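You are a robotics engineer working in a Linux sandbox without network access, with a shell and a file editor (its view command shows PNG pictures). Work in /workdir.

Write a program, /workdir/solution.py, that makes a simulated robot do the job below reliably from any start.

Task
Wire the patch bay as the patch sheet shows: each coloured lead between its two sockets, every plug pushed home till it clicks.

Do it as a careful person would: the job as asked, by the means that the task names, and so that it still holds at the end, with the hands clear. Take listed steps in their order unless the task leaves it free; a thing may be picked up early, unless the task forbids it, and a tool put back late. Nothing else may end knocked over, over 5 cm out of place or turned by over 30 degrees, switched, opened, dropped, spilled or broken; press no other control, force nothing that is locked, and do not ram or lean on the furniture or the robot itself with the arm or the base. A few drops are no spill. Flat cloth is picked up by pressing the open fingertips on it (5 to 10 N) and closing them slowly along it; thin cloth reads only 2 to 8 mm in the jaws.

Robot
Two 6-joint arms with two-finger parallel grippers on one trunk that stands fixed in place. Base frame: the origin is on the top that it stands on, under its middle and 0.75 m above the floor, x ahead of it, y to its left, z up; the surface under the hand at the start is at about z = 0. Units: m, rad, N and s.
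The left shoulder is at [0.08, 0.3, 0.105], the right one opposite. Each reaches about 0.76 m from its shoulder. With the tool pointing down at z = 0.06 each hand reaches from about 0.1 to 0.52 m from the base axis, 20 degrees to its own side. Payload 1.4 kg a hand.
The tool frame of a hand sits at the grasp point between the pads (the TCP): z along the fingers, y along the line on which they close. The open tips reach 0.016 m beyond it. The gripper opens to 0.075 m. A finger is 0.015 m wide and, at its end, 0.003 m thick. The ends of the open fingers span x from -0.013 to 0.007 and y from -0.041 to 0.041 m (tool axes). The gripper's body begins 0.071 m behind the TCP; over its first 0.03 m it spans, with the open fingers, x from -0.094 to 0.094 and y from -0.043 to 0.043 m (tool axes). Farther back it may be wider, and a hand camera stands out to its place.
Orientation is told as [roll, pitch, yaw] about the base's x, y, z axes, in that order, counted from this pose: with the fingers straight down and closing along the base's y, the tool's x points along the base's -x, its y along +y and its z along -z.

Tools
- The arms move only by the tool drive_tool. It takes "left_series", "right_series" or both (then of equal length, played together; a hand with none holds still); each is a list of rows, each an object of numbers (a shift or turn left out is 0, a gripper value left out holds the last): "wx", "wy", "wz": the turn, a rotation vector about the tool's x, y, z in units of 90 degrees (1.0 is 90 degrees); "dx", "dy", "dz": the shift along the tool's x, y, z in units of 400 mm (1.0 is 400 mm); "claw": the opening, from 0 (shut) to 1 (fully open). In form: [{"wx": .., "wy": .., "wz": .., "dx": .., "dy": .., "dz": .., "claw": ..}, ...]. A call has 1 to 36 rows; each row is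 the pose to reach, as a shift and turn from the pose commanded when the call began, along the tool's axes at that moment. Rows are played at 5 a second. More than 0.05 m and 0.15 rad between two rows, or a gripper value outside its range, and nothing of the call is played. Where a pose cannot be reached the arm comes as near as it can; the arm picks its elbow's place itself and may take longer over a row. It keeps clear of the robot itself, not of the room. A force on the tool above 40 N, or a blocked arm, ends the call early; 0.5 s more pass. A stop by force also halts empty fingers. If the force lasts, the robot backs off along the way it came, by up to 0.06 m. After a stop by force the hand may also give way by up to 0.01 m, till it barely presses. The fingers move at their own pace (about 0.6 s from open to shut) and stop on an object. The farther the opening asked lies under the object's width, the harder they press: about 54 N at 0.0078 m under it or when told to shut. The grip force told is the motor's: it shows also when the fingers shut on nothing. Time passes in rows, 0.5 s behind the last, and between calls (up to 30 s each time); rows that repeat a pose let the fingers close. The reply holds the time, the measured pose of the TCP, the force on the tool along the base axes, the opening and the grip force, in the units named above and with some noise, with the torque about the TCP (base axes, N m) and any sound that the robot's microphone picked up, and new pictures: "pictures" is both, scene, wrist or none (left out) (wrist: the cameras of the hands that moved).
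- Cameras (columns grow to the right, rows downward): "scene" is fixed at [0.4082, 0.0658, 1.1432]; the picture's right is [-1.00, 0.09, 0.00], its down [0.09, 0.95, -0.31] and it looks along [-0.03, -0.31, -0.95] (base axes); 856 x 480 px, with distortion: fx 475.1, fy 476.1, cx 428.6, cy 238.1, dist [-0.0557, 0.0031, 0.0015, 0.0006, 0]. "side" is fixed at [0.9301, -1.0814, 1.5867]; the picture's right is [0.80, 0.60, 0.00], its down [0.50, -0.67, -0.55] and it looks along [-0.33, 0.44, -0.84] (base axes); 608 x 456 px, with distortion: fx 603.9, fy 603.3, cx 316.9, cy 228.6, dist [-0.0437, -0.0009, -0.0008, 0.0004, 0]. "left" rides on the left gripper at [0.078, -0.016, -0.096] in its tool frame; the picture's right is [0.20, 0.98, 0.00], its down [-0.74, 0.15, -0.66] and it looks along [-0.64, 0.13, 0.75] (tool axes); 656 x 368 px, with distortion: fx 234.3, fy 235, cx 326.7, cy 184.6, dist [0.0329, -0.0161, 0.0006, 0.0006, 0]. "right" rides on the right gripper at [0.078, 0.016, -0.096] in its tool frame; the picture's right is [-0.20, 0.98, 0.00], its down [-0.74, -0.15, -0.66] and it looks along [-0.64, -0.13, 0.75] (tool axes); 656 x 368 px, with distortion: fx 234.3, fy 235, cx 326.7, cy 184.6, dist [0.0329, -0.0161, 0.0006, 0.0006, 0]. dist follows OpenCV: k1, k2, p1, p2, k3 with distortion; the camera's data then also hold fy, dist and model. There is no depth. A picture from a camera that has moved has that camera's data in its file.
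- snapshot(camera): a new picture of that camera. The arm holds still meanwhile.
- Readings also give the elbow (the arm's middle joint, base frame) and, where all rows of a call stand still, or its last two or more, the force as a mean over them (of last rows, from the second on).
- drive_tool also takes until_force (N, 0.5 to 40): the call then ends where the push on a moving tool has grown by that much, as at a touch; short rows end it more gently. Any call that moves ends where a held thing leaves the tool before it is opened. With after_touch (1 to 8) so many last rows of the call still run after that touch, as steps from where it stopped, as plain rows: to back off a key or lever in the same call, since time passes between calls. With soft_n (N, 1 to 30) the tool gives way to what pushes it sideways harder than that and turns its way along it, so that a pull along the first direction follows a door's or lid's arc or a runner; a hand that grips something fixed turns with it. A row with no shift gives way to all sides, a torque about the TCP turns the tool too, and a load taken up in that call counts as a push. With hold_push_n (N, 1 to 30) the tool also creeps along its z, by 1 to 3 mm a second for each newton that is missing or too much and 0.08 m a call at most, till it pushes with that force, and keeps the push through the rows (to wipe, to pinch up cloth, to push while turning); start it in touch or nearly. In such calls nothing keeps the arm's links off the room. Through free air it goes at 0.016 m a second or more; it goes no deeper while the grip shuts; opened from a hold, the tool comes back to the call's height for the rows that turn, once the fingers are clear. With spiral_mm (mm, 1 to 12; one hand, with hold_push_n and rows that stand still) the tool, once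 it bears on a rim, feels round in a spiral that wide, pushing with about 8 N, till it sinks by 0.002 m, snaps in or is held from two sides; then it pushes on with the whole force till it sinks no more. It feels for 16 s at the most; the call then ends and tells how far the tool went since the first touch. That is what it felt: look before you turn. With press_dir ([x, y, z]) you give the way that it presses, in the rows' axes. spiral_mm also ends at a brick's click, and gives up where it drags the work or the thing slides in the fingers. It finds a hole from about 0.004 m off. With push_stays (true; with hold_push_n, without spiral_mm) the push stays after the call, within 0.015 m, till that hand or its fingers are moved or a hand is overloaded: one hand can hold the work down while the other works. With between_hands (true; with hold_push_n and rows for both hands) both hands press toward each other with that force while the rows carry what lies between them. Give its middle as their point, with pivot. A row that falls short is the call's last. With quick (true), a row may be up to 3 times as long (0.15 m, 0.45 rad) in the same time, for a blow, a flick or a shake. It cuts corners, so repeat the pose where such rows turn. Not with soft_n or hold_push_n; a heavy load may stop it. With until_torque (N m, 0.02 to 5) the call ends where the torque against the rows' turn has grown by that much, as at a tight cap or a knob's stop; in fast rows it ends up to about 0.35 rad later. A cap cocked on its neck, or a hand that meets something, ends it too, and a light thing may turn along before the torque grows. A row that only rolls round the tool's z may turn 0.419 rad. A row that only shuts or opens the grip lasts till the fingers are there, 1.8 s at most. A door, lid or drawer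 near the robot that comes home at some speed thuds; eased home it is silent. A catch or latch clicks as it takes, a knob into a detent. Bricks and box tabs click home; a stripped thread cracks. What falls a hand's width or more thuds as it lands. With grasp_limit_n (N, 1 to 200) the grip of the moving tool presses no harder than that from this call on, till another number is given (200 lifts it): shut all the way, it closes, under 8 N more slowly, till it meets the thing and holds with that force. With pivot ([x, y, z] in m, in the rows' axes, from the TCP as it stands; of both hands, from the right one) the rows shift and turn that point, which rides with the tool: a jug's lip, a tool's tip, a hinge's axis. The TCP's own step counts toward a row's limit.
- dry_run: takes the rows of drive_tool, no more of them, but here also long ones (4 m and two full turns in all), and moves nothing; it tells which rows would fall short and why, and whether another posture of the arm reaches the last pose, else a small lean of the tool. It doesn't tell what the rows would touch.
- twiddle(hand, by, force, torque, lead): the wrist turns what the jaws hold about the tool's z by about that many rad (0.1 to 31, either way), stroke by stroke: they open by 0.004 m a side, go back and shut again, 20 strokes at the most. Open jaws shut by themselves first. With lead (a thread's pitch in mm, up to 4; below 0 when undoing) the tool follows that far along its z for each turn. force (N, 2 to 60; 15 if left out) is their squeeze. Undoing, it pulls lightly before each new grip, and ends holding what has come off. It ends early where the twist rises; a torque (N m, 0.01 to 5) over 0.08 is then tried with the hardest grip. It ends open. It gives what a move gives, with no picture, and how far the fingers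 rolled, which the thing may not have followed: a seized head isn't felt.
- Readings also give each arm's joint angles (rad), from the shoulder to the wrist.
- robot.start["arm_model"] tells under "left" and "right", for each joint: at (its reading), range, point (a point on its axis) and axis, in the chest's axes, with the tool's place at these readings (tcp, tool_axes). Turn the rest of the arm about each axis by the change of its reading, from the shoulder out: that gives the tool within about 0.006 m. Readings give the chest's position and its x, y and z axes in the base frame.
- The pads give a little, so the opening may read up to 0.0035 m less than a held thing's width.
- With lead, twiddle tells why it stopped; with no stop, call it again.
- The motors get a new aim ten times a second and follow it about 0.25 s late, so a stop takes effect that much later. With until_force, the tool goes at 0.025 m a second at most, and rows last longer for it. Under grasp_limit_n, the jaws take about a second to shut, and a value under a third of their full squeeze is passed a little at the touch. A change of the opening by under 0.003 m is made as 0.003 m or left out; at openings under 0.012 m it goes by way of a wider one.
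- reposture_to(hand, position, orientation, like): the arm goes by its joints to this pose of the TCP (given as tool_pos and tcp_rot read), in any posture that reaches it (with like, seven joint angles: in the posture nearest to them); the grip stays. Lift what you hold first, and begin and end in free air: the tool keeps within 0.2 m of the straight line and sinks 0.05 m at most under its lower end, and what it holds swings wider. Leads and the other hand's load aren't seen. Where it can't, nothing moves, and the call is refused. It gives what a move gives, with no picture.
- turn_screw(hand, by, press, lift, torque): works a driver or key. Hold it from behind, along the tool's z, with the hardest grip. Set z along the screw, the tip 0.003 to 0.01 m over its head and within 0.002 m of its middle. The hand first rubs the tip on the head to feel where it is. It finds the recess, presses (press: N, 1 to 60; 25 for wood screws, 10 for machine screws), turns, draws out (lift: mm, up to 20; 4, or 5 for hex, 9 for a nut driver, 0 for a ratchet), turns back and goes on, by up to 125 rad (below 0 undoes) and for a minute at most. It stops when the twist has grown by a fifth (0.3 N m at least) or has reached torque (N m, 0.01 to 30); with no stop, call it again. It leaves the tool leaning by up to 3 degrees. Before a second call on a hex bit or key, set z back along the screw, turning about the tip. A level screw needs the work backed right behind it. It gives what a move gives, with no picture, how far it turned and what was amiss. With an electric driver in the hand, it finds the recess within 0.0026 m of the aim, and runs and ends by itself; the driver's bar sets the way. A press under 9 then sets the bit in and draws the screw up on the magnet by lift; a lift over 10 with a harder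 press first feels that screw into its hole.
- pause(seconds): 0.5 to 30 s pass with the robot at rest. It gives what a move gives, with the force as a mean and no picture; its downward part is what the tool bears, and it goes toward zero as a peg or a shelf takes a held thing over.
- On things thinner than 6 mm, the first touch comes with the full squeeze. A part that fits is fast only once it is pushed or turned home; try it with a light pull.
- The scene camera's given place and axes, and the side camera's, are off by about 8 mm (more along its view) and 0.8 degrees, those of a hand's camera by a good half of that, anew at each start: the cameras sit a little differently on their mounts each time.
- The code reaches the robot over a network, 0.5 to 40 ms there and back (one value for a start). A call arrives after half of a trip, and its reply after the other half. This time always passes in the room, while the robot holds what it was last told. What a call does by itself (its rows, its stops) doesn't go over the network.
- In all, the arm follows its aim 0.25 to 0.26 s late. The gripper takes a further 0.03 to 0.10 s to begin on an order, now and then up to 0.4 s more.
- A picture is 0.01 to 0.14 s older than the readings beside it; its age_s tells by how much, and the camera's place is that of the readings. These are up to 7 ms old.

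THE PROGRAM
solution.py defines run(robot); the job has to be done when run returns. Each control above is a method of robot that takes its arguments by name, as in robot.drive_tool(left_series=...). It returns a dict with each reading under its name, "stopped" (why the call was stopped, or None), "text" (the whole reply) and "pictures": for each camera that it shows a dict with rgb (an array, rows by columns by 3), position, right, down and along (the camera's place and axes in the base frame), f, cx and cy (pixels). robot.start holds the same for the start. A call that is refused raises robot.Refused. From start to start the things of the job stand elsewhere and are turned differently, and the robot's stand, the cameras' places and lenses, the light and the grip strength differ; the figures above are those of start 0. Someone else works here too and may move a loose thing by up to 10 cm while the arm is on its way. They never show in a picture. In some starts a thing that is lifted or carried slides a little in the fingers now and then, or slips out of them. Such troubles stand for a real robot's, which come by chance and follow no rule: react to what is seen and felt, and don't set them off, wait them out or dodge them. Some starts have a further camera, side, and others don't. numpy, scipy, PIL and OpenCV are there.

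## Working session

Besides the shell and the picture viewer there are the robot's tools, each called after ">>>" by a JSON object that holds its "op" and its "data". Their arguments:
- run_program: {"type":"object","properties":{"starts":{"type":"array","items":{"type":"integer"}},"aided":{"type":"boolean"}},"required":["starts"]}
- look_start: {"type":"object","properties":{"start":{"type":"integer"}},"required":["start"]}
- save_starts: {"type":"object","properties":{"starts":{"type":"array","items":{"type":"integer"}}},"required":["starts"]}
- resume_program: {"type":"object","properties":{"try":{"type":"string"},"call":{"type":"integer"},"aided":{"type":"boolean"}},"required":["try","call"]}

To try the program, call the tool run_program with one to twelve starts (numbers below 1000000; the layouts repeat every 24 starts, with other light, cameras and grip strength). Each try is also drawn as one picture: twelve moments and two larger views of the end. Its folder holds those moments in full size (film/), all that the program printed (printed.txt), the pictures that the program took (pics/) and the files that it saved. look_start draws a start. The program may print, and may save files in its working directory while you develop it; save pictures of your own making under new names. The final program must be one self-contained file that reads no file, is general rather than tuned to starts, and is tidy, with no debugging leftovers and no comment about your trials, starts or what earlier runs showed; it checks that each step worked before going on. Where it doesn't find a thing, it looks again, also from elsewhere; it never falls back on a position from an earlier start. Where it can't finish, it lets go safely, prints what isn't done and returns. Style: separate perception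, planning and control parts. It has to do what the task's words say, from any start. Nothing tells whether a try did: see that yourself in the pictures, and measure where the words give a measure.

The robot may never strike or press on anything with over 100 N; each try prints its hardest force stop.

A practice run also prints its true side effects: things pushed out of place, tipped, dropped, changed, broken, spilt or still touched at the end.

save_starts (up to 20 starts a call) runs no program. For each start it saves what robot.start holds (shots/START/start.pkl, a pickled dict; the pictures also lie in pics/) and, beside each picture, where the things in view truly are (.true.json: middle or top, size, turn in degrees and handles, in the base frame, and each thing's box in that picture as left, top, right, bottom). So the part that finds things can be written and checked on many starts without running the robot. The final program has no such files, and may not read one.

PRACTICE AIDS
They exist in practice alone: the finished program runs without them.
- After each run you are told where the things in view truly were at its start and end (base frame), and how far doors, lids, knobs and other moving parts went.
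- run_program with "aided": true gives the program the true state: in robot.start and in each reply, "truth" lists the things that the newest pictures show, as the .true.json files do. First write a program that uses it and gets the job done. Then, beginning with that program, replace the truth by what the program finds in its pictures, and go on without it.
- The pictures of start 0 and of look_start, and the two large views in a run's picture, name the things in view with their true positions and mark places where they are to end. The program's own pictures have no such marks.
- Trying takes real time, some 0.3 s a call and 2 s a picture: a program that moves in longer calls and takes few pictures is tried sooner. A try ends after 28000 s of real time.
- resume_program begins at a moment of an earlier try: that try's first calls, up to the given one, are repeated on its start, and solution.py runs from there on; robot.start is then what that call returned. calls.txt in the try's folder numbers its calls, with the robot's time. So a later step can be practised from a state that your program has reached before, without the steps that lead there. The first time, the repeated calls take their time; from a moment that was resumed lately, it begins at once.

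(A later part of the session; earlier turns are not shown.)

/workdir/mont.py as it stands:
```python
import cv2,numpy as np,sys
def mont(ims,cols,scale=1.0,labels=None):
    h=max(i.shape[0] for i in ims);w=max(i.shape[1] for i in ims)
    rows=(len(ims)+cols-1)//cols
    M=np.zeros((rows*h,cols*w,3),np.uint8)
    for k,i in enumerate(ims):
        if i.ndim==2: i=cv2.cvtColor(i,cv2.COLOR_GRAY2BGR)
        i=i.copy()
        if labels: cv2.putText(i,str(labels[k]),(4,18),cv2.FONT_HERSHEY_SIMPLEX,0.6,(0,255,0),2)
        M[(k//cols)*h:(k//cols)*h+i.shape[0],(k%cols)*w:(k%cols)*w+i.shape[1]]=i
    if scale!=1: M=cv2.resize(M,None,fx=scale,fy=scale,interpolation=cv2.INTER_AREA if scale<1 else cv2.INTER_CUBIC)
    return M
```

View /workdir/v/a.png

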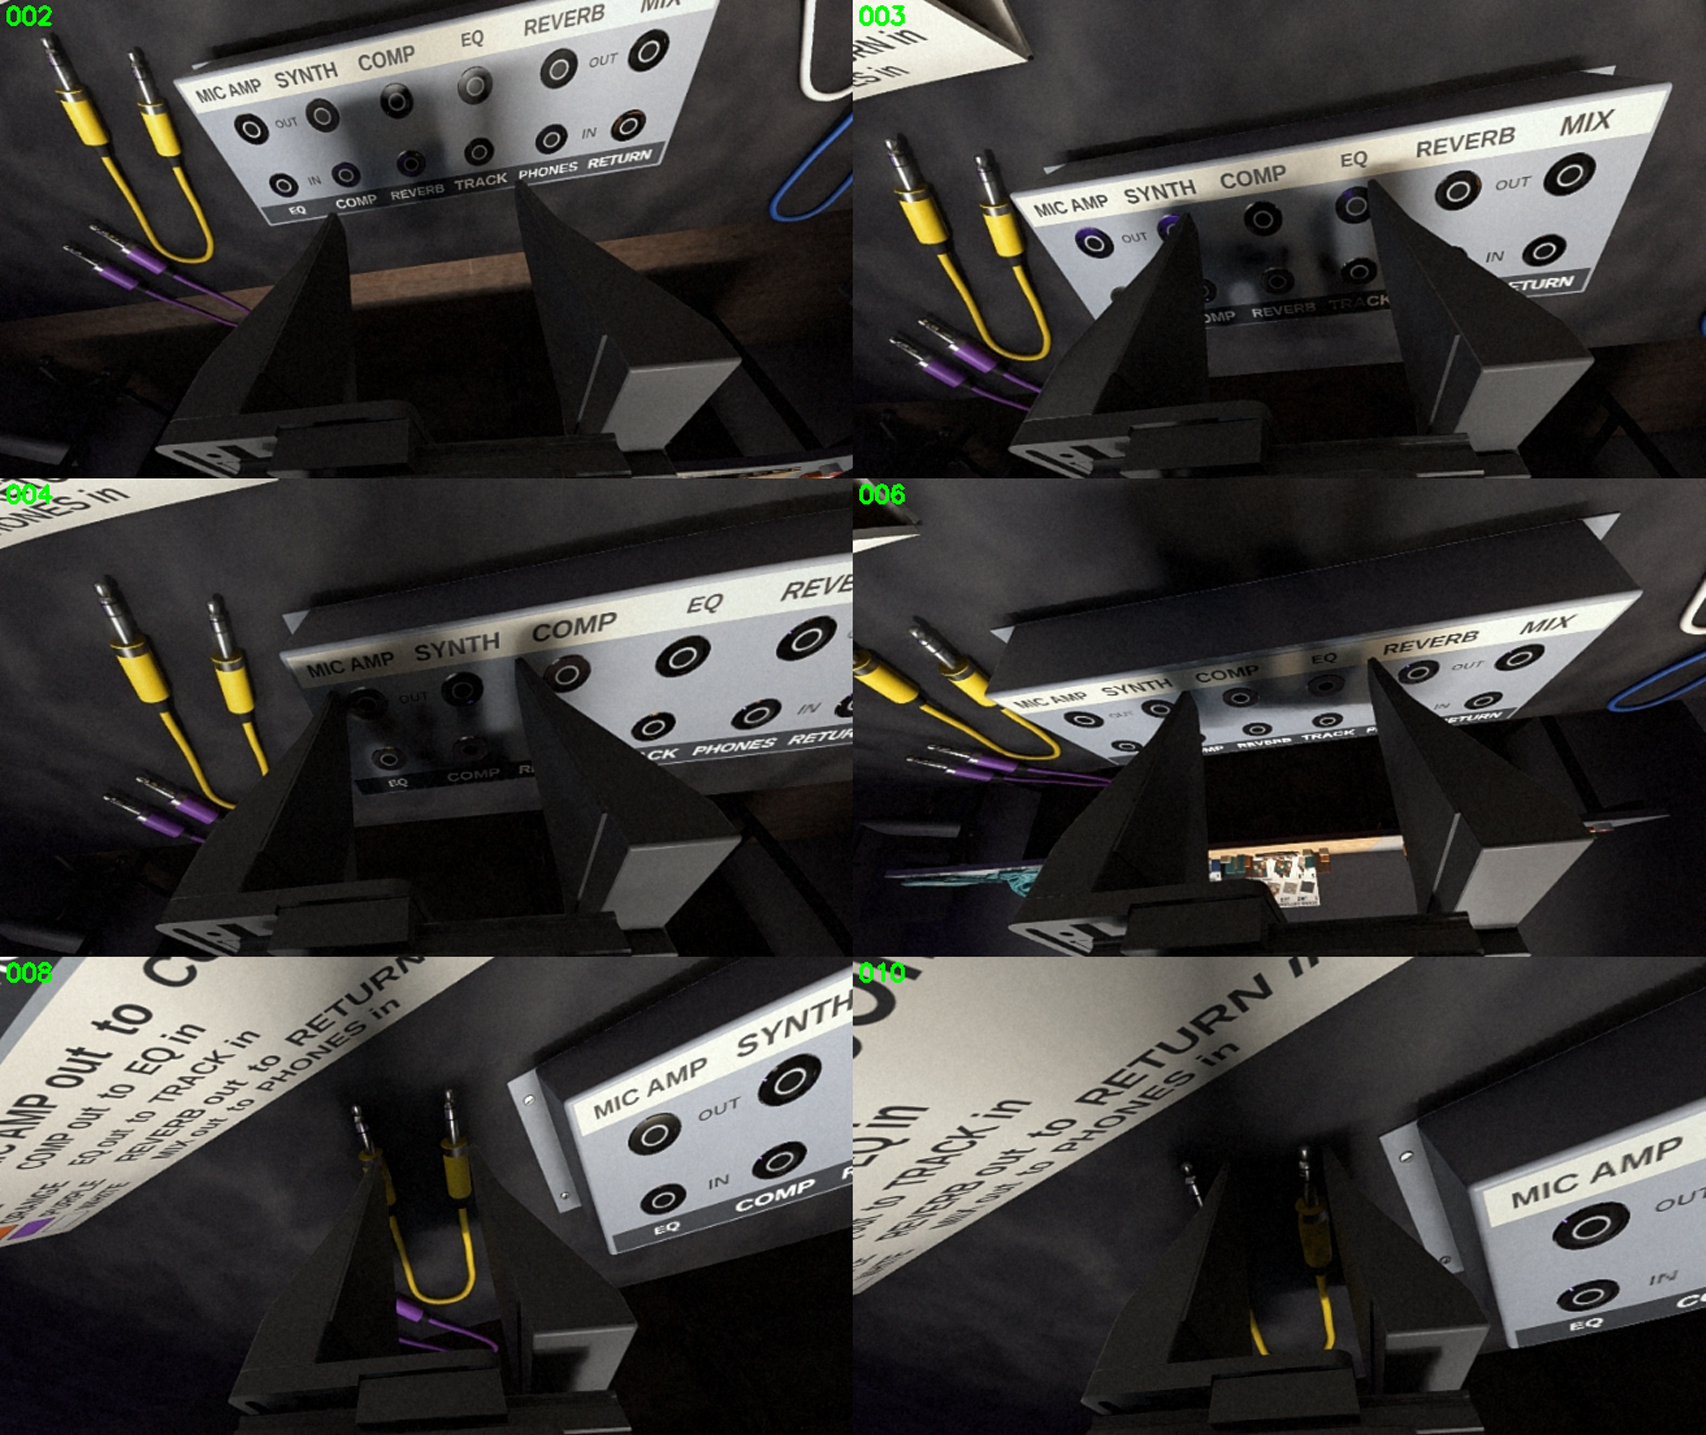

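View /workdir/v/b.png

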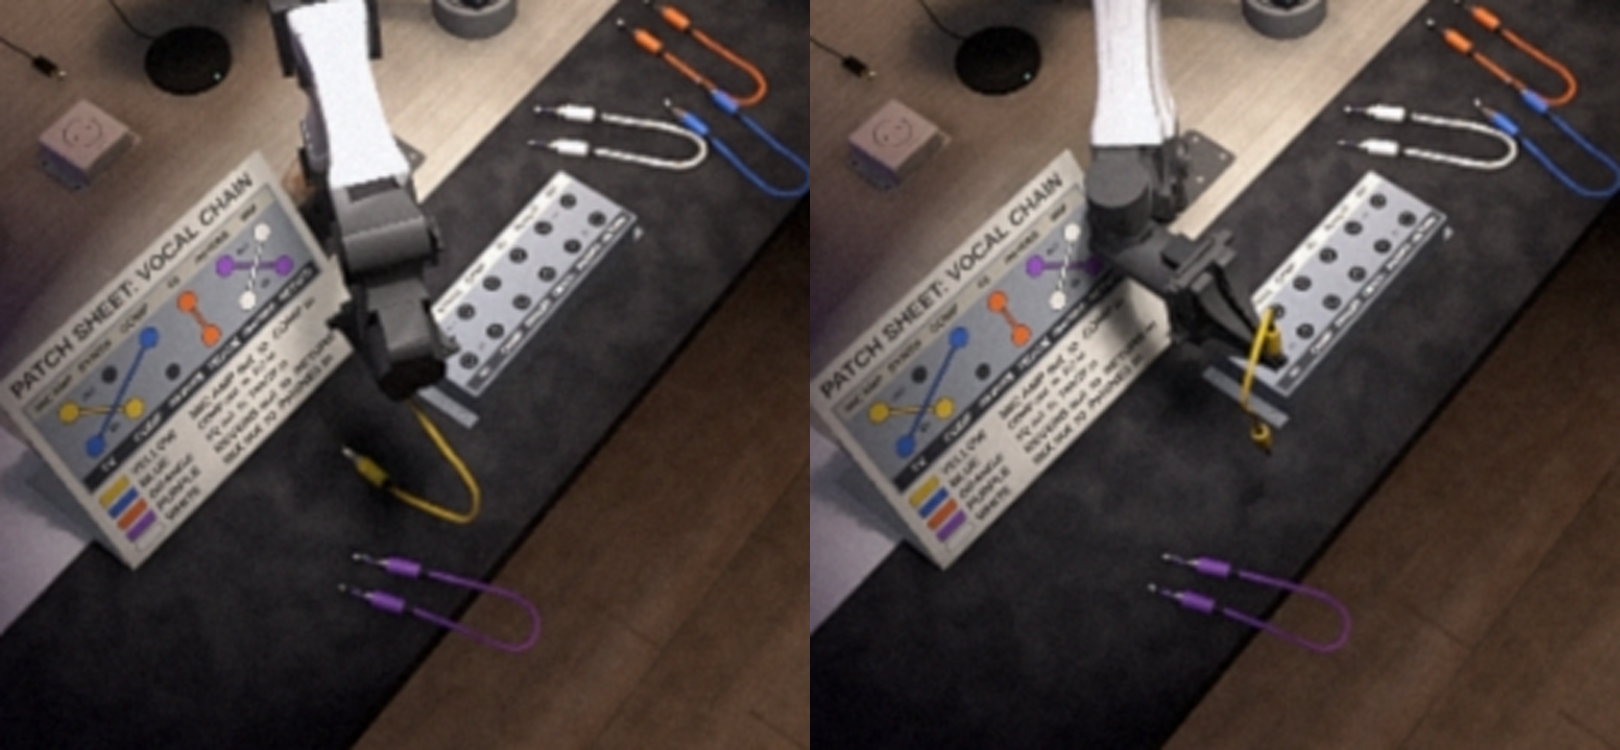

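```bash
cd /workdir; cat > geo0.py <<'E'
import numpy as np,cv2,json
from scipy.optimize import least_squares
from scipy.spatial.transform import Rotation as Rot
np.set_printoptions(precision=4,suppress=True,linewidth=160)
class Cam:
    def __init__(s,j):
        s.p=np.array(j['position'],float);s.R=np.array([j['right'],j['down'],j['along']],float).T
        u,_,v=np.linalg.svd(s.R);s.R=u@v
        s.K=np.array([[j['f'],0,j['cx']],[0,j['fy'],j['cy']],[0,0,1]]);s.d=np.array(j['dist'],float)
    def proj(s,X,dp=np.zeros(6)):
        R=Rot.from_rotvec(dp[3:]).as_matrix()@s.R
        Y=(np.asarray(X,float).reshape(-1,3)-s.p-dp[:3])@R
        return cv2.projectPoints(Y,np.zeros(3),np.zeros(3),s.K,s.d)[0].reshape(-1,2)
    def ray(s,uv):
        n=cv2.undistortPoints(np.asarray(uv,float).reshape(-1,1,2),s.K,s.d).reshape(-1,2)
        return np.c_[n,np.ones(len(n))]@s.R.T
    def onz(s,uv,z):
        r=s.ray(uv);return s.p+r*((z-s.p[2])/r[:,2])[:,None]
def load(f): return cv2.imread(f+'.png'),Cam(json.load(open(f+'.json')))
def ortho(im,c,z,x0,x1,y0,y1,res,dp=np.zeros(6)):
    X,Y=np.meshgrid(np.arange(x0,x1,res),np.arange(y0,y1,res),indexing='ij')
    uv=c.proj(np.c_[X.ravel(),Y.ravel(),np.full(X.size,z)],dp).reshape(*X.shape,2).astype(np.float32)
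    return cv2.remap(im,uv[...,0],uv[...,1],cv2.INTER_CUBIC)
E
python3 - <<'E'
from geo0 import *
from mont import *
# correct the fixed cameras with the true plug boxes, then sweep the plane height
def fix(s,n):
    im,c=load(f'shots/{s}/pics/000_{n}')
    T=[t for t in json.load(open(f'shots/{s}/pics/000_{n}.true.json'))['things'] if 'plug' in t['name']]
    X=np.array([t['centre'] for t in T]);U=np.array([[(t['box'][0]+t['box'][2])/2,(t['box'][1]+t['box'][3])/2] for t in T])
    r=least_squares(lambda d:np.r_[(c.proj(X,d)-U).ravel(),d[:3]/0.008*.5,d[3:]/0.014*.5],np.zeros(6))
    return im,c,r.x,np.abs(r.fun[:-6]).mean()
for s in [0,4,6,8,9,13,14,17]:
    a=fix(s,'scene');b=fix(s,'side')
    sc=[]
    for z in np.arange(0.03,0.07,0.002):
        A=[cv2.cvtColor(ortho(k[0],k[1],z,0.2,0.38,-0.45,-0.13,0.002,k[2]),6).astype(float) for k in(a,b)]
        A=[x-cv2.GaussianBlur(x,(0,0),4) for x in A]
        sc.append((np.corrcoef(A[0].ravel(),A[1].ravel())[0,1],z))
    print(s,a[3],b[3],max(sc),a[2],b[2])
a=fix(14,'scene')
cv2.imwrite('v/a.png',ortho(a[0],a[1],0.05,0.2,0.38,-0.46,-0.1,0.0004,a[2]))
E
```

```text
0 0.22120023956113286 0.1781545215234459 (np.float64(0.6510890911217407), np.float64(0.048000000000000015)) [-0.0008  0.0073  0.0105  0.0096  0.0039  0.0098] [-0.0003  0.0013 -0.0011 -0.0023 -0.0039  0.0018]
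4 0.2031171554689024 0.21672308273264065 (np.float64(0.7221818598839127), np.float64(0.048000000000000015)) [ 0.0005  0.0023  0.0003  0.0011  0.002  -0.0122] [-0.0005  0.008  -0.0084 -0.0011 -0.008  -0.0011]
6 0.2258025514794646 0.5556250443180403 (np.float64(0.7766070731639934), np.float64(0.04600000000000001)) [-0.005  -0.0034 -0.0132  0.0086 -0.0034 -0.0044] [ 0.0002 -0.0013  0.0043  0.0043 -0.0089 -0.0144]
8 0.2108228986011241 0.28019203063559817 (np.float64(0.5055523325061048), np.float64(0.05200000000000002)) [-0.0004 -0.0023  0.0037 -0.006   0.0013  0.0031] [-0.001   0.0014  0.0027 -0.0031  0.0001  0.0061]
9 0.23143520493200925 0.5979928680363968 (np.float64(0.4490528870541839), np.float64(0.048000000000000015)) [ 0.0012  0.0056 -0.0036  0.0022 -0.0044  0.0013] [-0.0067  0.0088  0.0097 -0.0044 -0.0074  0.0082]
13 0.17454756906507357 0.2905433752146621 (np.float64(0.7651134239812416), np.float64(0.048000000000000015)) [ 0.0003 -0.0023  0.0041  0.0037  0.0048  0.0137] [-0.0059 -0.0003  0.0011  0.0027 -0.0077  0.0012]
14 0.28321698886303037 0.7261192677323578 (np.float64(0.4603664883843766), np.float64(0.04000000000000001)) [-0.003   0.0013  0.0024  0.0016  0.0032  0.0098] [-0.0034 -0.0007 -0.0004  0.0012  0.0012 -0.0143]
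17 0.42591562238793584 0.21150353368260824 (np.float64(0.5306374789879539), np.float64(0.04600000000000001)) [ 0.0027  0.005  -0.0071  0.0044 -0.013  -0.0168] [ 0.004  -0.0013  0.0068 -0.0031  0.0064 -0.0029]
```

View /workdir/v/a.png

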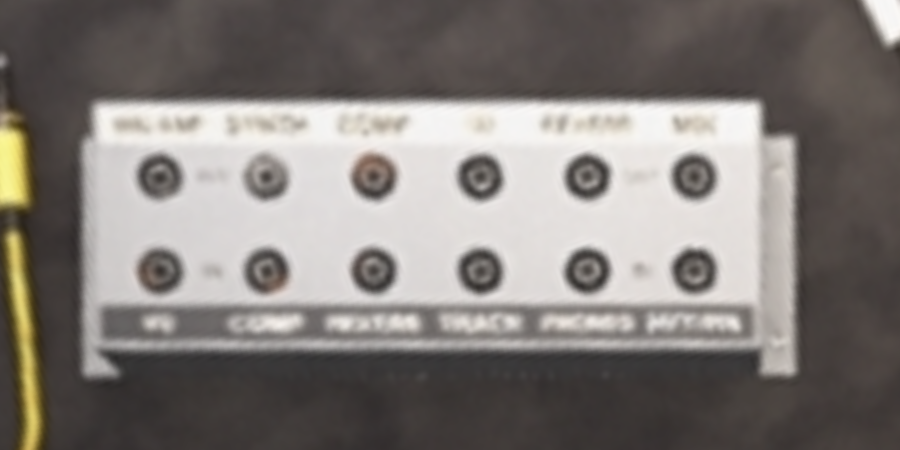

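```bash
cd /workdir; cat > lib0.py <<'E'
import numpy as np, pickle, time, cv2
from scipy.spatial.transform import Rotation as Rot
np.set_printoptions(precision=4,suppress=True,linewidth=160)
def rv(v): return Rot.from_rotvec(v).as_matrix()
def logr(R): return Rot.from_matrix(R).as_rotvec()
DOWN=np.diag([-1.,1,-1])
def ori(yaw=0,tilt=0,roll=0):
    # tilt>0: fingers point toward the side opposite the camera (camera low)
    return rv([0,0,np.radians(yaw)])@rv([0,-np.radians(tilt),0])@rv([np.radians(roll),0,0])@DOWN
IDX=[0,1,3,4,5,6]
class Arm:
    def __init__(s,start,side):
        m=start['arm_model'][side]
        c=np.array(start['chest position'])
        s.at=np.array(m['at'])[IDX]; s.rng=np.array(m['range'])[IDX]
        s.pt=np.array(m['point'])[IDX]+c; s.ax=np.array(m['axis'])[IDX]
        s.ax/=np.linalg.norm(s.ax,axis=1)[:,None]
        s.p=np.array(m['tcp'])+c; s.R=np.array(m['tool_axes']).T
    def fk(s,q,full=False):
        R=np.eye(3);t=np.zeros(3);P=[];A=[]
        for i in range(6):
            P.append(R@s.pt[i]+t);A.append(R@s.ax[i])
            Ri=rv(s.ax[i]*(q[i]-s.at[i]))
            t=t+R@(s.pt[i]-Ri@s.pt[i]);R=R@Ri
        p=R@s.p+t
        if full: return p,R@s.R,np.array(P),np.array(A)
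        return p,R@s.R
    def ik(s,p,R,q,n=40):
        q=np.array(q,float)
        for _ in range(n):
            p0,R0,P,A=s.fk(q,True)
            e=np.r_[p-p0,0.2*Rot.from_matrix(R@R0.T).as_rotvec()]
            if np.linalg.norm(e)<1e-4: break
            J=np.vstack([np.cross(A,p0-P).T,0.2*A.T])
            dq=np.linalg.solve(J.T@J+1e-4*np.eye(6),J.T@e)
            dq*=min(1,0.5/np.abs(dq).max())
            q=np.clip(q+dq,s.rng[:,0],s.rng[:,1])
        return q,np.linalg.norm(e)
KEYS=('clock','left_','right_','chest ')
def extra(r): return ' | '.join(l for l in r['text'].split('\n') if not l.startswith(KEYS) and 'joints allow' not in l)
LOG=[]
def record(r,tag,**k):
    LOG.append(dict(r,tag=tag,**k))
def dump(name='log.pkl'):
    pickle.dump(LOG,open(name,'wb'))
class Hand:
    def __init__(s,robot,side):
        s.robot=robot;s.side=side;s.r=robot.start
        s.cp,s.cR=s.pose()
        s.arm=Arm(robot.start,side) if 'arm_model' in robot.start else None
    def pose(s):
        return np.array(s.r[s.side+'_tool_pos']),Rot.from_euler('xyz',s.r[s.side+'_tcp_rot']).as_matrix()@DOWN
    def q(s): return np.array(s.r[s.side+'_joint angles'])[IDX]
    def rows(s,way,claw=None):
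        out=[]
        for p,R in way:
            d=s.cR.T@(p-s.cp)/0.4;w=logr(s.cR.T@R)/(np.pi/2)
            row=dict(dx=d[0],dy=d[1],dz=d[2],wx=w[0],wy=w[1],wz=w[2])
            if claw is not None: row['claw']=claw
            out.append({k:float(v) for k,v in row.items()})
        return out
    def line(s,p,R,step=0.03,astep=0.12,n=None):
        w=logr(s.cR.T@R)
        n=n or max(1,int(np.ceil(np.linalg.norm(p-s.cp)/step)),int(np.ceil(np.linalg.norm(w)/astep)))
        return [(s.cp+(p-s.cp)*k/n,s.cR@rv(w*k/n)) for k in range(1,n+1)]
    def can(s,p,R):
        q=s.q()
        for a,b in s.line(np.array(p),R):
            q,e=s.arm.ik(a,b,q)
            if e>5e-4: return False
        return True
    def go(s,p=None,R=None,claw=None,step=0.03,astep=0.12,hold=0,n=None,tag='',**kw):
        p=s.cp if p is None else np.array(p,float);R=s.cR if R is None else R
        return s.play(s.line(p,R,step,astep,n)+[(p,R)]*hold,claw,tag,**kw)
    def play(s,way,claw=None,tag='',**kw):
        p,R=way[-1]
        t=time.time()
        s.r=s.robot.drive_tool(**{s.side+'_series':s.rows(way,claw)},**kw)
        s.cp,s.cR=p,R
        mp,mR=s.pose();x=extra(s.r)
        record(s.r,tag,cmd=(p,R))
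        print(f"[{tag}] t={s.r['clock']:.1f} p={mp} err={((mp-p)*1000).round(1)} rerr={np.degrees(logr(mR@R.T)).round(1)} F={s.r[s.side+'_force']} w={s.r[s.side+'_width']} g={s.r[s.side+'_grasp_force']} real={time.time()-t:.1f} {x}")
        if s.r['stopped'] or 'short' in x or 'hold_push_n' in kw: s.cp,s.cR=mp,mR
        return s.r
def show_truth(r,key):
    for t in r.get('truth',[]):
        if key in t['name'] and 'plug' in t['name']: print('   ',t['name'][:6],t['centre'],t['yaw'],t['tilt'])
E
cat > e2.py <<'E'
def run(robot):
    record(robot.start,'start')
    h=Hand(robot,'right')
    h.go([0.34,-0.5,0.14],ori(0,10),tag='up')
    rng=np.random.default_rng(1)
    C=np.array([0.29,-0.29,0.048]);k=0
    while k<36:
        R=ori(rng.uniform(-95,95),rng.uniform(-15,45),rng.uniform(-20,20))
        aim=C+[0,rng.uniform(-0.06,0.06),0]
        look=R@np.array([-0.42,-0.13+rng.uniform(-.35,.35),0.9]);look/=np.linalg.norm(look)
        cam=aim-look*rng.uniform(0.17,0.3)
        p=cam-R@[0.078,0.016,-0.096]
        if p[2]<0.095 or cam[2]<0.11 or cam[0]<0.18 or p[0]<0.22 or not h.can(p,R): continue
        h.go(p,R,claw=rng.choice([1,1,0.5,0.2,0]),hold=1,pictures='wrist',tag='cal');k+=1
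    h.go([0.36,-0.29,0.13],ori(0,10),claw=1,tag='up')
    for p,y,t in [([0.33,-0.5,0.09],-20,0),([0.42,-0.58,0.09],10,10),([0.33,-0.45,0.11],0,10),([0.3,-0.1,0.11],20,5),([0.35,0.02,0.09],10,10),([0.27,0.1,0.09],20,10)]:
        if h.can(p,ori(y,t)): h.go(p,ori(y,t),hold=1,pictures='wrist',tag='plug')
    dump()
E
cat lib0.py e2.py > solution.py
```

```text
(no output)
```

>>> {"op": "run_program", "data": {"starts": [0,13,6], "aided": true}}

```text
start 0: the program ran to its end; ended at 140 s after 44 calls; force stops 0; side effects: none; picture: runs/004_start0/film.png
truly, at the start (base frame, m): purple patch lead middle [0.471, -0.582, 0.0]; purple jack plug middle [0.386, -0.638, 0.007], turned 109.0 degrees; purple jack plug middle [0.37, -0.593, 0.007], turned 109.0 degrees; yellow patch lead middle [0.346, -0.536, 0.004]; yellow jack plug middle [0.245, -0.524, 0.007], turned 69.0 degrees; yellow jack plug middle [0.262, -0.479, 0.007], turned 70.0 degrees; white patch lead middle [0.282, -0.039, 0.004]; white jack plug middle [0.205, -0.106, 0.007], turned 118.0 degrees; white jack plug middle [0.183, -0.064, 0.007], turned 118.0 degrees; blue patch lead middle [0.397, 0.014, 0.004]; blue jack plug middle [0.295, 0.008, 0.007], turned 80.0 degrees; blue jack plug middle [0.304, 0.055, 0.007], turned 79.0 degrees; orange patch lead middle [0.285, 0.09, 0.004]; orange jack plug middle [0.183, 0.075, 0.007], turned 83.0 degrees; orange jack plug middle [0.189, 0.122, 0.007], turned 83.0 degrees; patch sheet middle [0.11, -0.58, 0.107], turned 89.0 degrees
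truly, at the end (base frame, m): purple patch lead middle [0.471, -0.582, 0.0]; purple jack plug middle [0.386, -0.638, 0.007], turned 109.0 degrees; purple jack plug middle [0.37, -0.593, 0.007], turned 109.0 degrees; yellow patch lead middle [0.346, -0.536, 0.004]; yellow jack plug middle [0.245, -0.524, 0.007], turned 69.0 degrees; yellow jack plug middle [0.262, -0.479, 0.007], turned 70.0 degrees; white patch lead middle [0.282, -0.039, 0.004]; white jack plug middle [0.205, -0.106, 0.007], turned 118.0 degrees; white jack plug middle [0.183, -0.064, 0.007], turned 118.0 degrees; blue patch lead middle [0.397, 0.014, 0.004]; blue jack plug middle [0.295, 0.008, 0.007], turned 80.0 degrees; blue jack plug middle [0.304, 0.055, 0.007], turned 79.0 degrees; orange patch lead middle [0.285, 0.09, 0.004]; orange jack plug middle [0.183, 0.075, 0.007], turned 83.0 degrees; orange jack plug middle [0.189, 0.122, 0.007], turned 83.0 degrees; burnt valve middle [0.2, 0.48, 0.044], turned 90.0 degrees
-0.3] rerr=[-0.   0.1 -0.2] F=[-0.6, 0.4, -0.7] w=0.038 g=0.0 real=3.7 
[cal] t=87.7 p=[ 0.3033 -0.2673  0.1179] err=[-0.3  0.5 -0.2] rerr=[ 0.1 -0.2 -0.1] F=[-2.6, -0.5, -1.0] w=0.075 g=0.1 real=2.8 
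[cal] t=91.2 p=[ 0.2731 -0.2275  0.125 ] err=[ 0.2  0.7 -0.6] rerr=[-0.3  0.4 -0.4] F=[-0.3, -0.4, 0.2] w=0.0148 g=0.1 real=4.2 
[cal] t=94.4 p=[ 0.248  -0.2414  0.1269] err=[ 1.   2.4 -0.1] rerr=[ 0.2  0.1 -0.3] F=[0.9, -0.2, 1.0] w=0.0747 g=0.0 real=4.1 
[cal] t=96.0 p=[ 0.3268 -0.3038  0.1571] err=[-1.5 -1.2 -1.1] rerr=[-0.1 -0.3  0.1] F=[-1.7, -0.3, -1.3] w=0.0 g=41.7 real=2.0 
[cal] t=100.2 p=[ 0.2917 -0.1571  0.1444] err=[-0.5 -0.4  0.4] rerr=[0.3 0.3 0.2] F=[1.1, 0.9, 1.1] w=0.0 g=42.1 real=4.2 
[cal] t=104.3 p=[ 0.2644 -0.3306  0.1226] err=[-1.   0.7 -0.7] rerr=[-0.   0.5 -0.1] F=[1.1, 0.9, -0.8] w=0.015 g=0.1 real=4.9 
[cal] t=110.1 p=[ 0.3095 -0.3408  0.1342] err=[-1.4  1.6 -0.9] rerr=[-0.1 -0.3  0.4] F=[-1.2, -0.2, -0.5] w=0.015 g=0.1 real=5.8 
[cal] t=114.9 p=[ 0.2586 -0.2821  0.1142] err=[ 0.3 -0.4  0.6] rerr=[ 0.  -0.1 -0.3] F=[1.0, -1.1, 0.3] w=0.015 g=0.1 real=5.2 
[cal] t=119.4 p=[ 0.2799 -0.2474  0.1325] err=[-1.  -1.1 -1.1] rerr=[ 0.3  0.2 -0. ] F=[-0.8, -0.3, 0.0] w=0.037 g=0.0 real=4.9 
[cal] t=121.0 p=[ 0.273 -0.175  0.14 ] err=[-0.6 -1.5  0.2] rerr=[-0.2  0.1 -0.2] F=[-0.8, -1.2, -0.6] w=0.037 g=0.0 real=2.7 
[cal] t=122.3 p=[ 0.3159 -0.1892  0.112 ] err=[-1.2  1.   0.1] rerr=[0.3 0.4 0.5] F=[-1.1, -0.7, -0.3] w=0.075 g=0.1 real=2.2 
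[cal] t=124.7 p=[ 0.3229 -0.2311  0.1224] err=[-1.  -0.2  0.9] rerr=[-0.1 -0.  -0.1] F=[-0.7, 1.1, -0.5] w=0.075 g=0.0 real=3.1 
[up] t=127.0 p=[ 0.3596 -0.2913  0.1294] err=[-0.4 -1.3 -0.6] rerr=[ 0.2  0.2 -0.5] F=[3.4, 0.6, 2.3] w=0.075 g=0.1 real=2.2 
[plug] t=129.4 p=[ 0.3306 -0.5005  0.0901] err=[ 0.6 -0.5  0.1] rerr=[-0.1 -0.2  0. ] F=[-1.4, 1.6, -1.0] w=0.075 g=0.1 real=3.6 
[plug] t=131.2 p=[ 0.4192 -0.5774  0.0911] err=[-0.8  2.6  1.1] rerr=[-0.2  0.  -0.1] F=[-1.7, 2.0, -0.3] w=0.075 g=0.1 real=2.5 
[plug] t=133.1 p=[ 0.3311 -0.4505  0.1093] err=[ 1.1 -0.5 -0.7] rerr=[ 0.2 -0.1  0. ] F=[1.3, -1.6, 1.4] w=0.075 g=0.1 real=2.3 
[plug] t=136.3 p=[ 0.2988 -0.0992  0.109 ] err=[-1.2  0.8 -1. ] rerr=[ 0.1 -0.1  0.2] F=[-0.6, -0.6, -0.1] w=0.075 g=0.0 real=3.6 
[plug] t=138.0 p=[0.3506 0.0168 0.0905] err=[ 0.6 -3.2  0.5] rerr=[0.2 0.1 0.1] F=[0.9, 1.8, 0.8] w=0.075 g=0.1 real=2.7 
[plug] t=139.6 p=[0.2674 0.1005 0.0908] err=[-2.6  0.5  0.8] rerr=[0.2 0.2 0.3] F=[-1.3, -1.5, -1.0] w=0.075 g=0.1 real=2.2

start 13: the program ran to its end; ended at 139 s after 44 calls; force stops 0; side effects: none; picture: runs/004_start13/film.png
truly, at the start (base frame, m): purple patch lead middle [0.441, -0.583, 0.003]; purple jack plug middle [0.349, -0.626, 0.007], turned 102.0 degrees; purple jack plug middle [0.339, -0.58, 0.007], turned 102.0 degrees; yellow patch lead middle [0.441, -0.509, 0.004]; yellow jack plug middle [0.342, -0.532, 0.007], turned 90.0 degrees; yellow jack plug middle [0.342, -0.484, 0.007], turned 90.0 degrees; white patch lead middle [0.336, -0.089, 0.004]; white jack plug middle [0.234, -0.087, 0.007], turned 75.0 degrees; white jack plug middle [0.246, -0.041, 0.007], turned 75.0 degrees; blue patch lead middle [0.458, -0.006, 0.002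]; blue jack plug middle [0.357, -0.009, 0.007], turned 78.0 degrees; blue jack plug middle [0.367, 0.038, 0.007], turned 78.0 degrees; orange patch lead middle [0.419, 0.208, 0.004]; orange jack plug middle [0.345, 0.138, 0.007], turned 120.0 degrees; orange jack plug middle [0.321, 0.18, 0.007], turned 120.0 degrees; patch sheet middle [0.08, -0.577, 0.107], turned 99.0 degrees
truly, at the end (base frame, m): purple patch lead middle [0.441, -0.583, 0.003]; purple jack plug middle [0.349, -0.626, 0.007], turned 102.0 degrees; purple jack plug middle [0.339, -0.58, 0.007], turned 102.0 degrees; yellow patch lead middle [0.441, -0.509, 0.004]; yellow jack plug middle [0.342, -0.532, 0.007], turned 90.0 degrees; yellow jack plug middle [0.342, -0.484, 0.007], turned 90.0 degrees; white patch lead middle [0.336, -0.089, 0.004]; white jack plug middle [0.234, -0.087, 0.007], turned 75.0 degrees; white jack plug middle [0.246, -0.041, 0.007], turned 75.0 degrees; blue patch lead middle [0.458, -0.006, 0.002]; blue jack plug middle [0.357, -0.009, 0.007], turned 78.0 degrees; blue jack plug middle [0.367, 0.038, 0.007], turned 78.0 degrees; orange patch lead middle [0.419, 0.208, 0.004]; orange jack plug middle [0.345, 0.138, 0.007], turned 120.0 degrees; orange jack plug middle [0.321, 0.18, 0.007], turned 120.0 degrees; burnt valve middle [0.2, 0.48, 0.044], turned 90.0 degrees
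 rerr=[-0.1  0.1  0.2] F=[0.3, 0.3, 0.0] w=0.0381 g=0.0 real=3.6 
[cal] t=87.0 p=[ 0.3034 -0.2682  0.1176] err=[-0.2 -0.4 -0.5] rerr=[ 0.2 -0.   0.2] F=[-1.4, -0.6, -0.2] w=0.0749 g=0.0 real=2.8 
[cal] t=90.5 p=[ 0.2728 -0.2285  0.1258] err=[-0.1 -0.3  0.2] rerr=[-0.4  0.2 -0.1] F=[0.0, -0.9, 0.0] w=0.0154 g=0.0 real=4.2 
[cal] t=93.7 p=[ 0.2479 -0.2426  0.1269] err=[ 0.9  1.2 -0.1] rerr=[ 0.5  0.  -0.6] F=[1.4, -0.2, 0.3] w=0.0749 g=0.0 real=4.2 
[cal] t=95.2 p=[ 0.3282 -0.3031  0.1586] err=[-0.1 -0.5  0.4] rerr=[-0.2 -0.3  0.1] F=[-1.2, -0.2, -0.1] w=0.0 g=38.6 real=2.1 
[cal] t=99.4 p=[ 0.2938 -0.1561  0.1435] err=[ 1.6  0.6 -0.5] rerr=[0.3 0.  0.2] F=[1.5, 0.6, 1.3] w=0.0 g=38.5 real=4.3 
[cal] t=103.5 p=[ 0.2641 -0.33    0.1226] err=[-1.3  1.3 -0.7] rerr=[-0.3  0.   0.2] F=[-1.0, 0.1, 0.2] w=0.015 g=0.0 real=4.8 
[cal] t=109.3 p=[ 0.3104 -0.3418  0.1351] err=[-0.5  0.6 -0. ] rerr=[ 0.  -0.3  0.4] F=[-1.1, 0.8, -0.7] w=0.015 g=0.0 real=5.9 
[cal] t=114.1 p=[ 0.2603 -0.2827  0.1137] err=[ 2.  -1.   0.1] rerr=[-0.2 -0.1 -0.3] F=[0.7, 0.0, 1.1] w=0.015 g=0.1 real=5.0 
[cal] t=118.6 p=[ 0.28   -0.2463  0.1329] err=[-0.9  0.  -0.7] rerr=[0.1 0.1 0.1] F=[-1.1, -1.3, -0.8] w=0.0371 g=0.1 real=4.8 
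[cal] t=120.1 p=[ 0.2726 -0.1763  0.1393] err=[-1.  -2.8 -0.5] rerr=[-0.4 -0.  -0.1] F=[-0.3, 0.1, -0.7] w=0.0371 g=0.0 real=2.6 
[cal] t=121.5 p=[ 0.3154 -0.1889  0.1116] err=[-1.7  1.3 -0.3] rerr=[0.2 0.  0.4] F=[-0.4, -1.4, -0.9] w=0.0749 g=0.0 real=2.3 
[cal] t=123.8 p=[ 0.3235 -0.2303  0.1217] err=[-0.4  0.6  0.2] rerr=[-0.  -0.1 -0.1] F=[-0.2, -0.2, -0.6] w=0.0749 g=0.0 real=3.0 
[up] t=126.1 p=[ 0.3597 -0.2899  0.1302] err=[-0.3  0.1  0.2] rerr=[-0.1  0.1 -0.3] F=[0.7, -0.9, 0.6] w=0.0749 g=0.0 real=1.9 
[plug] t=128.5 p=[ 0.3299 -0.4989  0.0905] err=[-0.1  1.1  0.5] rerr=[-0.2 -0.5 -0.3] F=[0.0, 0.1, -1.3] w=0.0749 g=0.0 real=3.9 
[plug] t=130.2 p=[ 0.4203 -0.5799  0.0934] err=[0.3 0.1 3.4] rerr=[-0.4 -0.3 -0.1] F=[2.5, -0.8, 0.7] w=0.0749 g=0.0 real=2.4 
[plug] t=132.1 p=[ 0.3291 -0.4496  0.1086] err=[-0.9  0.4 -1.4] rerr=[ 0.3 -0.   0.2] F=[0.3, -0.7, 0.2] w=0.0749 g=0.0 real=2.6 
[plug] t=135.3 p=[ 0.2992 -0.1011  0.111 ] err=[-0.8 -1.1  1. ] rerr=[ 0.3 -0.1  0. ] F=[0.0, 0.8, -0.6] w=0.0749 g=0.0 real=3.7 
[plug] t=137.0 p=[0.3489 0.0197 0.0917] err=[-1.1 -0.3  1.7] rerr=[ 0.2 -0.1  0.2] F=[-1.2, -1.8, -0.2] w=0.0749 g=0.1 real=2.7 
[plug] t=138.6 p=[0.2695 0.0996 0.0923] err=[-0.5 -0.4  2.3] rerr=[0.3 0.  0. ] F=[2.1, 3.8, 2.2] w=0.0749 g=0.1 real=2.3

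start 6: the program ran to its end; ended at 139 s after 44 calls; force stops 0; side effects: none; picture: runs/004_start6/film.png
truly, at the start (base frame, m): purple patch lead middle [0.472, -0.614, 0.0]; purple jack plug middle [0.37, -0.615, 0.007], turned 77.0 degrees; purple jack plug middle [0.381, -0.568, 0.007], turned 77.0 degrees; yellow patch lead middle [0.28, -0.46, 0.004]; yellow jack plug middle [0.184, -0.493, 0.007], turned 96.0 degrees; yellow jack plug middle [0.179, -0.446, 0.007], turned 96.0 degrees; white patch lead middle [0.283, -0.069, 0.004]; white jack plug middle [0.188, -0.105, 0.007], turned 98.0 degrees; white jack plug middle [0.181, -0.058, 0.007], turned 98.0 degrees; blue patch lead middle [0.335, 0.035, 0.004]; blue jack plug middle [0.244, -0.01, 0.007], turned 102.0 degrees; blue jack plug middle [0.234, 0.037, 0.007], turned 102.0 degrees; orange patch lead middle [0.439, 0.111, 0.004]; orange jack plug middle [0.34, 0.086, 0.007], turned 90.0 degrees; orange jack plug middle [0.34, 0.134, 0.007], turned 90.0 degrees; patch sheet middle [0.047, -0.565, 0.107], turned 89.0 degrees
truly, at the end (base frame, m): purple patch lead middle [0.472, -0.614, 0.0]; purple jack plug middle [0.37, -0.615, 0.007], turned 77.0 degrees; purple jack plug middle [0.381, -0.568, 0.007], turned 77.0 degrees; yellow patch lead middle [0.28, -0.46, 0.004]; yellow jack plug middle [0.184, -0.493, 0.007], turned 96.0 degrees; yellow jack plug middle [0.179, -0.446, 0.007], turned 96.0 degrees; white patch lead middle [0.283, -0.069, 0.004]; white jack plug middle [0.188, -0.105, 0.007], turned 98.0 degrees; white jack plug middle [0.181, -0.058, 0.007], turned 98.0 degrees; blue patch lead middle [0.335, 0.035, 0.004]; blue jack plug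 middle [0.244, -0.01, 0.007], turned 102.0 degrees; blue jack plug middle [0.234, 0.037, 0.007], turned 102.0 degrees; orange patch lead middle [0.439, 0.111, 0.004]; orange jack plug middle [0.34, 0.086, 0.007], turned 90.0 degrees; orange jack plug middle [0.34, 0.134, 0.007], turned 90.0 degrees; valve cage middle [0.248, 0.68, 0.088], turned 90.0 degrees
-0.5] rerr=[-0.2  0.3  0.1] F=[-0.1, 0.2, -0.4] w=0.0381 g=0.0 real=3.8 
[cal] t=87.3 p=[ 0.3028 -0.2681  0.1188] err=[-0.8 -0.3  0.7] rerr=[ 0.1 -0.3  0.3] F=[-0.4, -1.1, -0.9] w=0.075 g=0.1 real=2.9 
[cal] t=90.8 p=[ 0.2736 -0.2289  0.1254] err=[ 0.7 -0.7 -0.2] rerr=[-0.3 -0.1  0. ] F=[-0.6, 0.3, 0.1] w=0.0151 g=0.1 real=4.2 
[cal] t=94.0 p=[ 0.247  -0.2429  0.1266] err=[-0.   0.9 -0.4] rerr=[ 0.2  0.1 -0.3] F=[-0.5, 0.8, 0.6] w=0.075 g=0.1 real=3.6 
[cal] t=95.6 p=[ 0.3279 -0.3022  0.1587] err=[-0.4  0.4  0.5] rerr=[-0.2 -0.3  0.1] F=[-2.6, -0.3, -1.1] w=0.0 g=39.4 real=2.1 
[cal] t=99.7 p=[ 0.2931 -0.1563  0.1434] err=[ 0.9  0.4 -0.6] rerr=[0.3 0.  0.3] F=[0.3, 1.3, -0.1] w=0.0 g=39.3 real=4.4 
[cal] t=103.9 p=[ 0.2644 -0.3309  0.1221] err=[-1.   0.4 -1.2] rerr=[ 0.   0.2 -0. ] F=[-0.6, 0.7, -0.4] w=0.0151 g=0.0 real=4.8 
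[cal] t=109.6 p=[ 0.3111 -0.3411  0.1352] err=[0.2 1.3 0.1] rerr=[ 0.1 -0.2  0.4] F=[0.8, 0.2, -0.7] w=0.0151 g=0.2 real=6.2 
[cal] t=114.4 p=[ 0.2598 -0.2826  0.114 ] err=[ 1.5 -0.9  0.4] rerr=[-0.1 -0.2 -0.2] F=[1.0, 0.4, 1.0] w=0.0151 g=0.0 real=5.0 
[cal] t=119.0 p=[ 0.2792 -0.2467  0.1331] err=[-1.7 -0.4 -0.5] rerr=[0.1 0.1 0.1] F=[-0.9, -1.1, -0.6] w=0.037 g=0.1 real=5.0 
[cal] t=120.5 p=[ 0.2729 -0.1767  0.1393] err=[-0.7 -3.2 -0.5] rerr=[-0.5 -0.  -0.3] F=[0.3, 0.0, -0.4] w=0.037 g=0.0 real=2.9 
[cal] t=121.9 p=[ 0.3152 -0.1885  0.112 ] err=[-1.9  1.7  0.1] rerr=[0.2 0.  0.4] F=[1.0, 0.2, 1.2] w=0.075 g=0.1 real=2.0 
[cal] t=124.2 p=[ 0.323  -0.2318  0.1207] err=[-0.9 -0.9 -0.8] rerr=[-0.4 -0.3 -0.4] F=[-1.3, 0.1, -0.3] w=0.075 g=0.1 real=3.0 
[up] t=126.6 p=[ 0.3606 -0.2904  0.1298] err=[ 0.6 -0.4 -0.2] rerr=[ 0.3  0.2 -0.1] F=[2.8, 0.0, 2.3] w=0.075 g=0.1 real=2.1 
[plug] t=128.9 p=[ 0.3293 -0.4994  0.0905] err=[-0.7  0.6  0.5] rerr=[-0.1 -0.5  0.2] F=[-1.4, 1.5, -0.6] w=0.075 g=0.2 real=3.7 
[plug] t=130.7 p=[ 0.4194 -0.5796  0.0916] err=[-0.6  0.4  1.6] rerr=[-0.5 -0.2 -0.2] F=[-0.8, 0.6, -0.6] w=0.075 g=0.1 real=2.4 
[plug] t=132.6 p=[ 0.3298 -0.4511  0.1079] err=[-0.2 -1.1 -2.1] rerr=[0.4 0.2 0.1] F=[1.0, -0.7, -0.3] w=0.075 g=0.1 real=2.7 
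[plug] t=135.8 p=[ 0.2992 -0.1     0.1105] err=[-0.8  0.   0.5] rerr=[ 0.1  0.1 -0. ] F=[-0.5, -0.5, -1.1] w=0.075 g=0.1 real=3.7 
[plug] t=137.6 p=[0.3502 0.0197 0.0916] err=[ 0.2 -0.3  1.6] rerr=[ 0.2 -0.1  0.1] F=[-4.3, -4.8, -1.5] w=0.075 g=0.1 real=2.8 
[plug] t=139.2 p=[0.2697 0.1001 0.092 ] err=[-0.3  0.1  2. ] rerr=[ 0.3 -0.1  0. ] F=[-1.0, -0.4, -0.8] w=0.075 g=0.1 real=2.5
```

```bash
cd /workdir; ls runs/004_start0; python3 -c "
from mont import *
import pickle
L=pickle.load(open('runs/004_start13/log.pkl','rb'))
ims=[r['pictures']['right']['rgb'][...,::-1] for r in L if r['tag']=='cal'][:12]
cv2.imwrite('v/a.png',mont(ims,3,0.85))
"
```

```text
calls.txt
film
film.png
log.pkl
pics
printed.txt
solution.py
```

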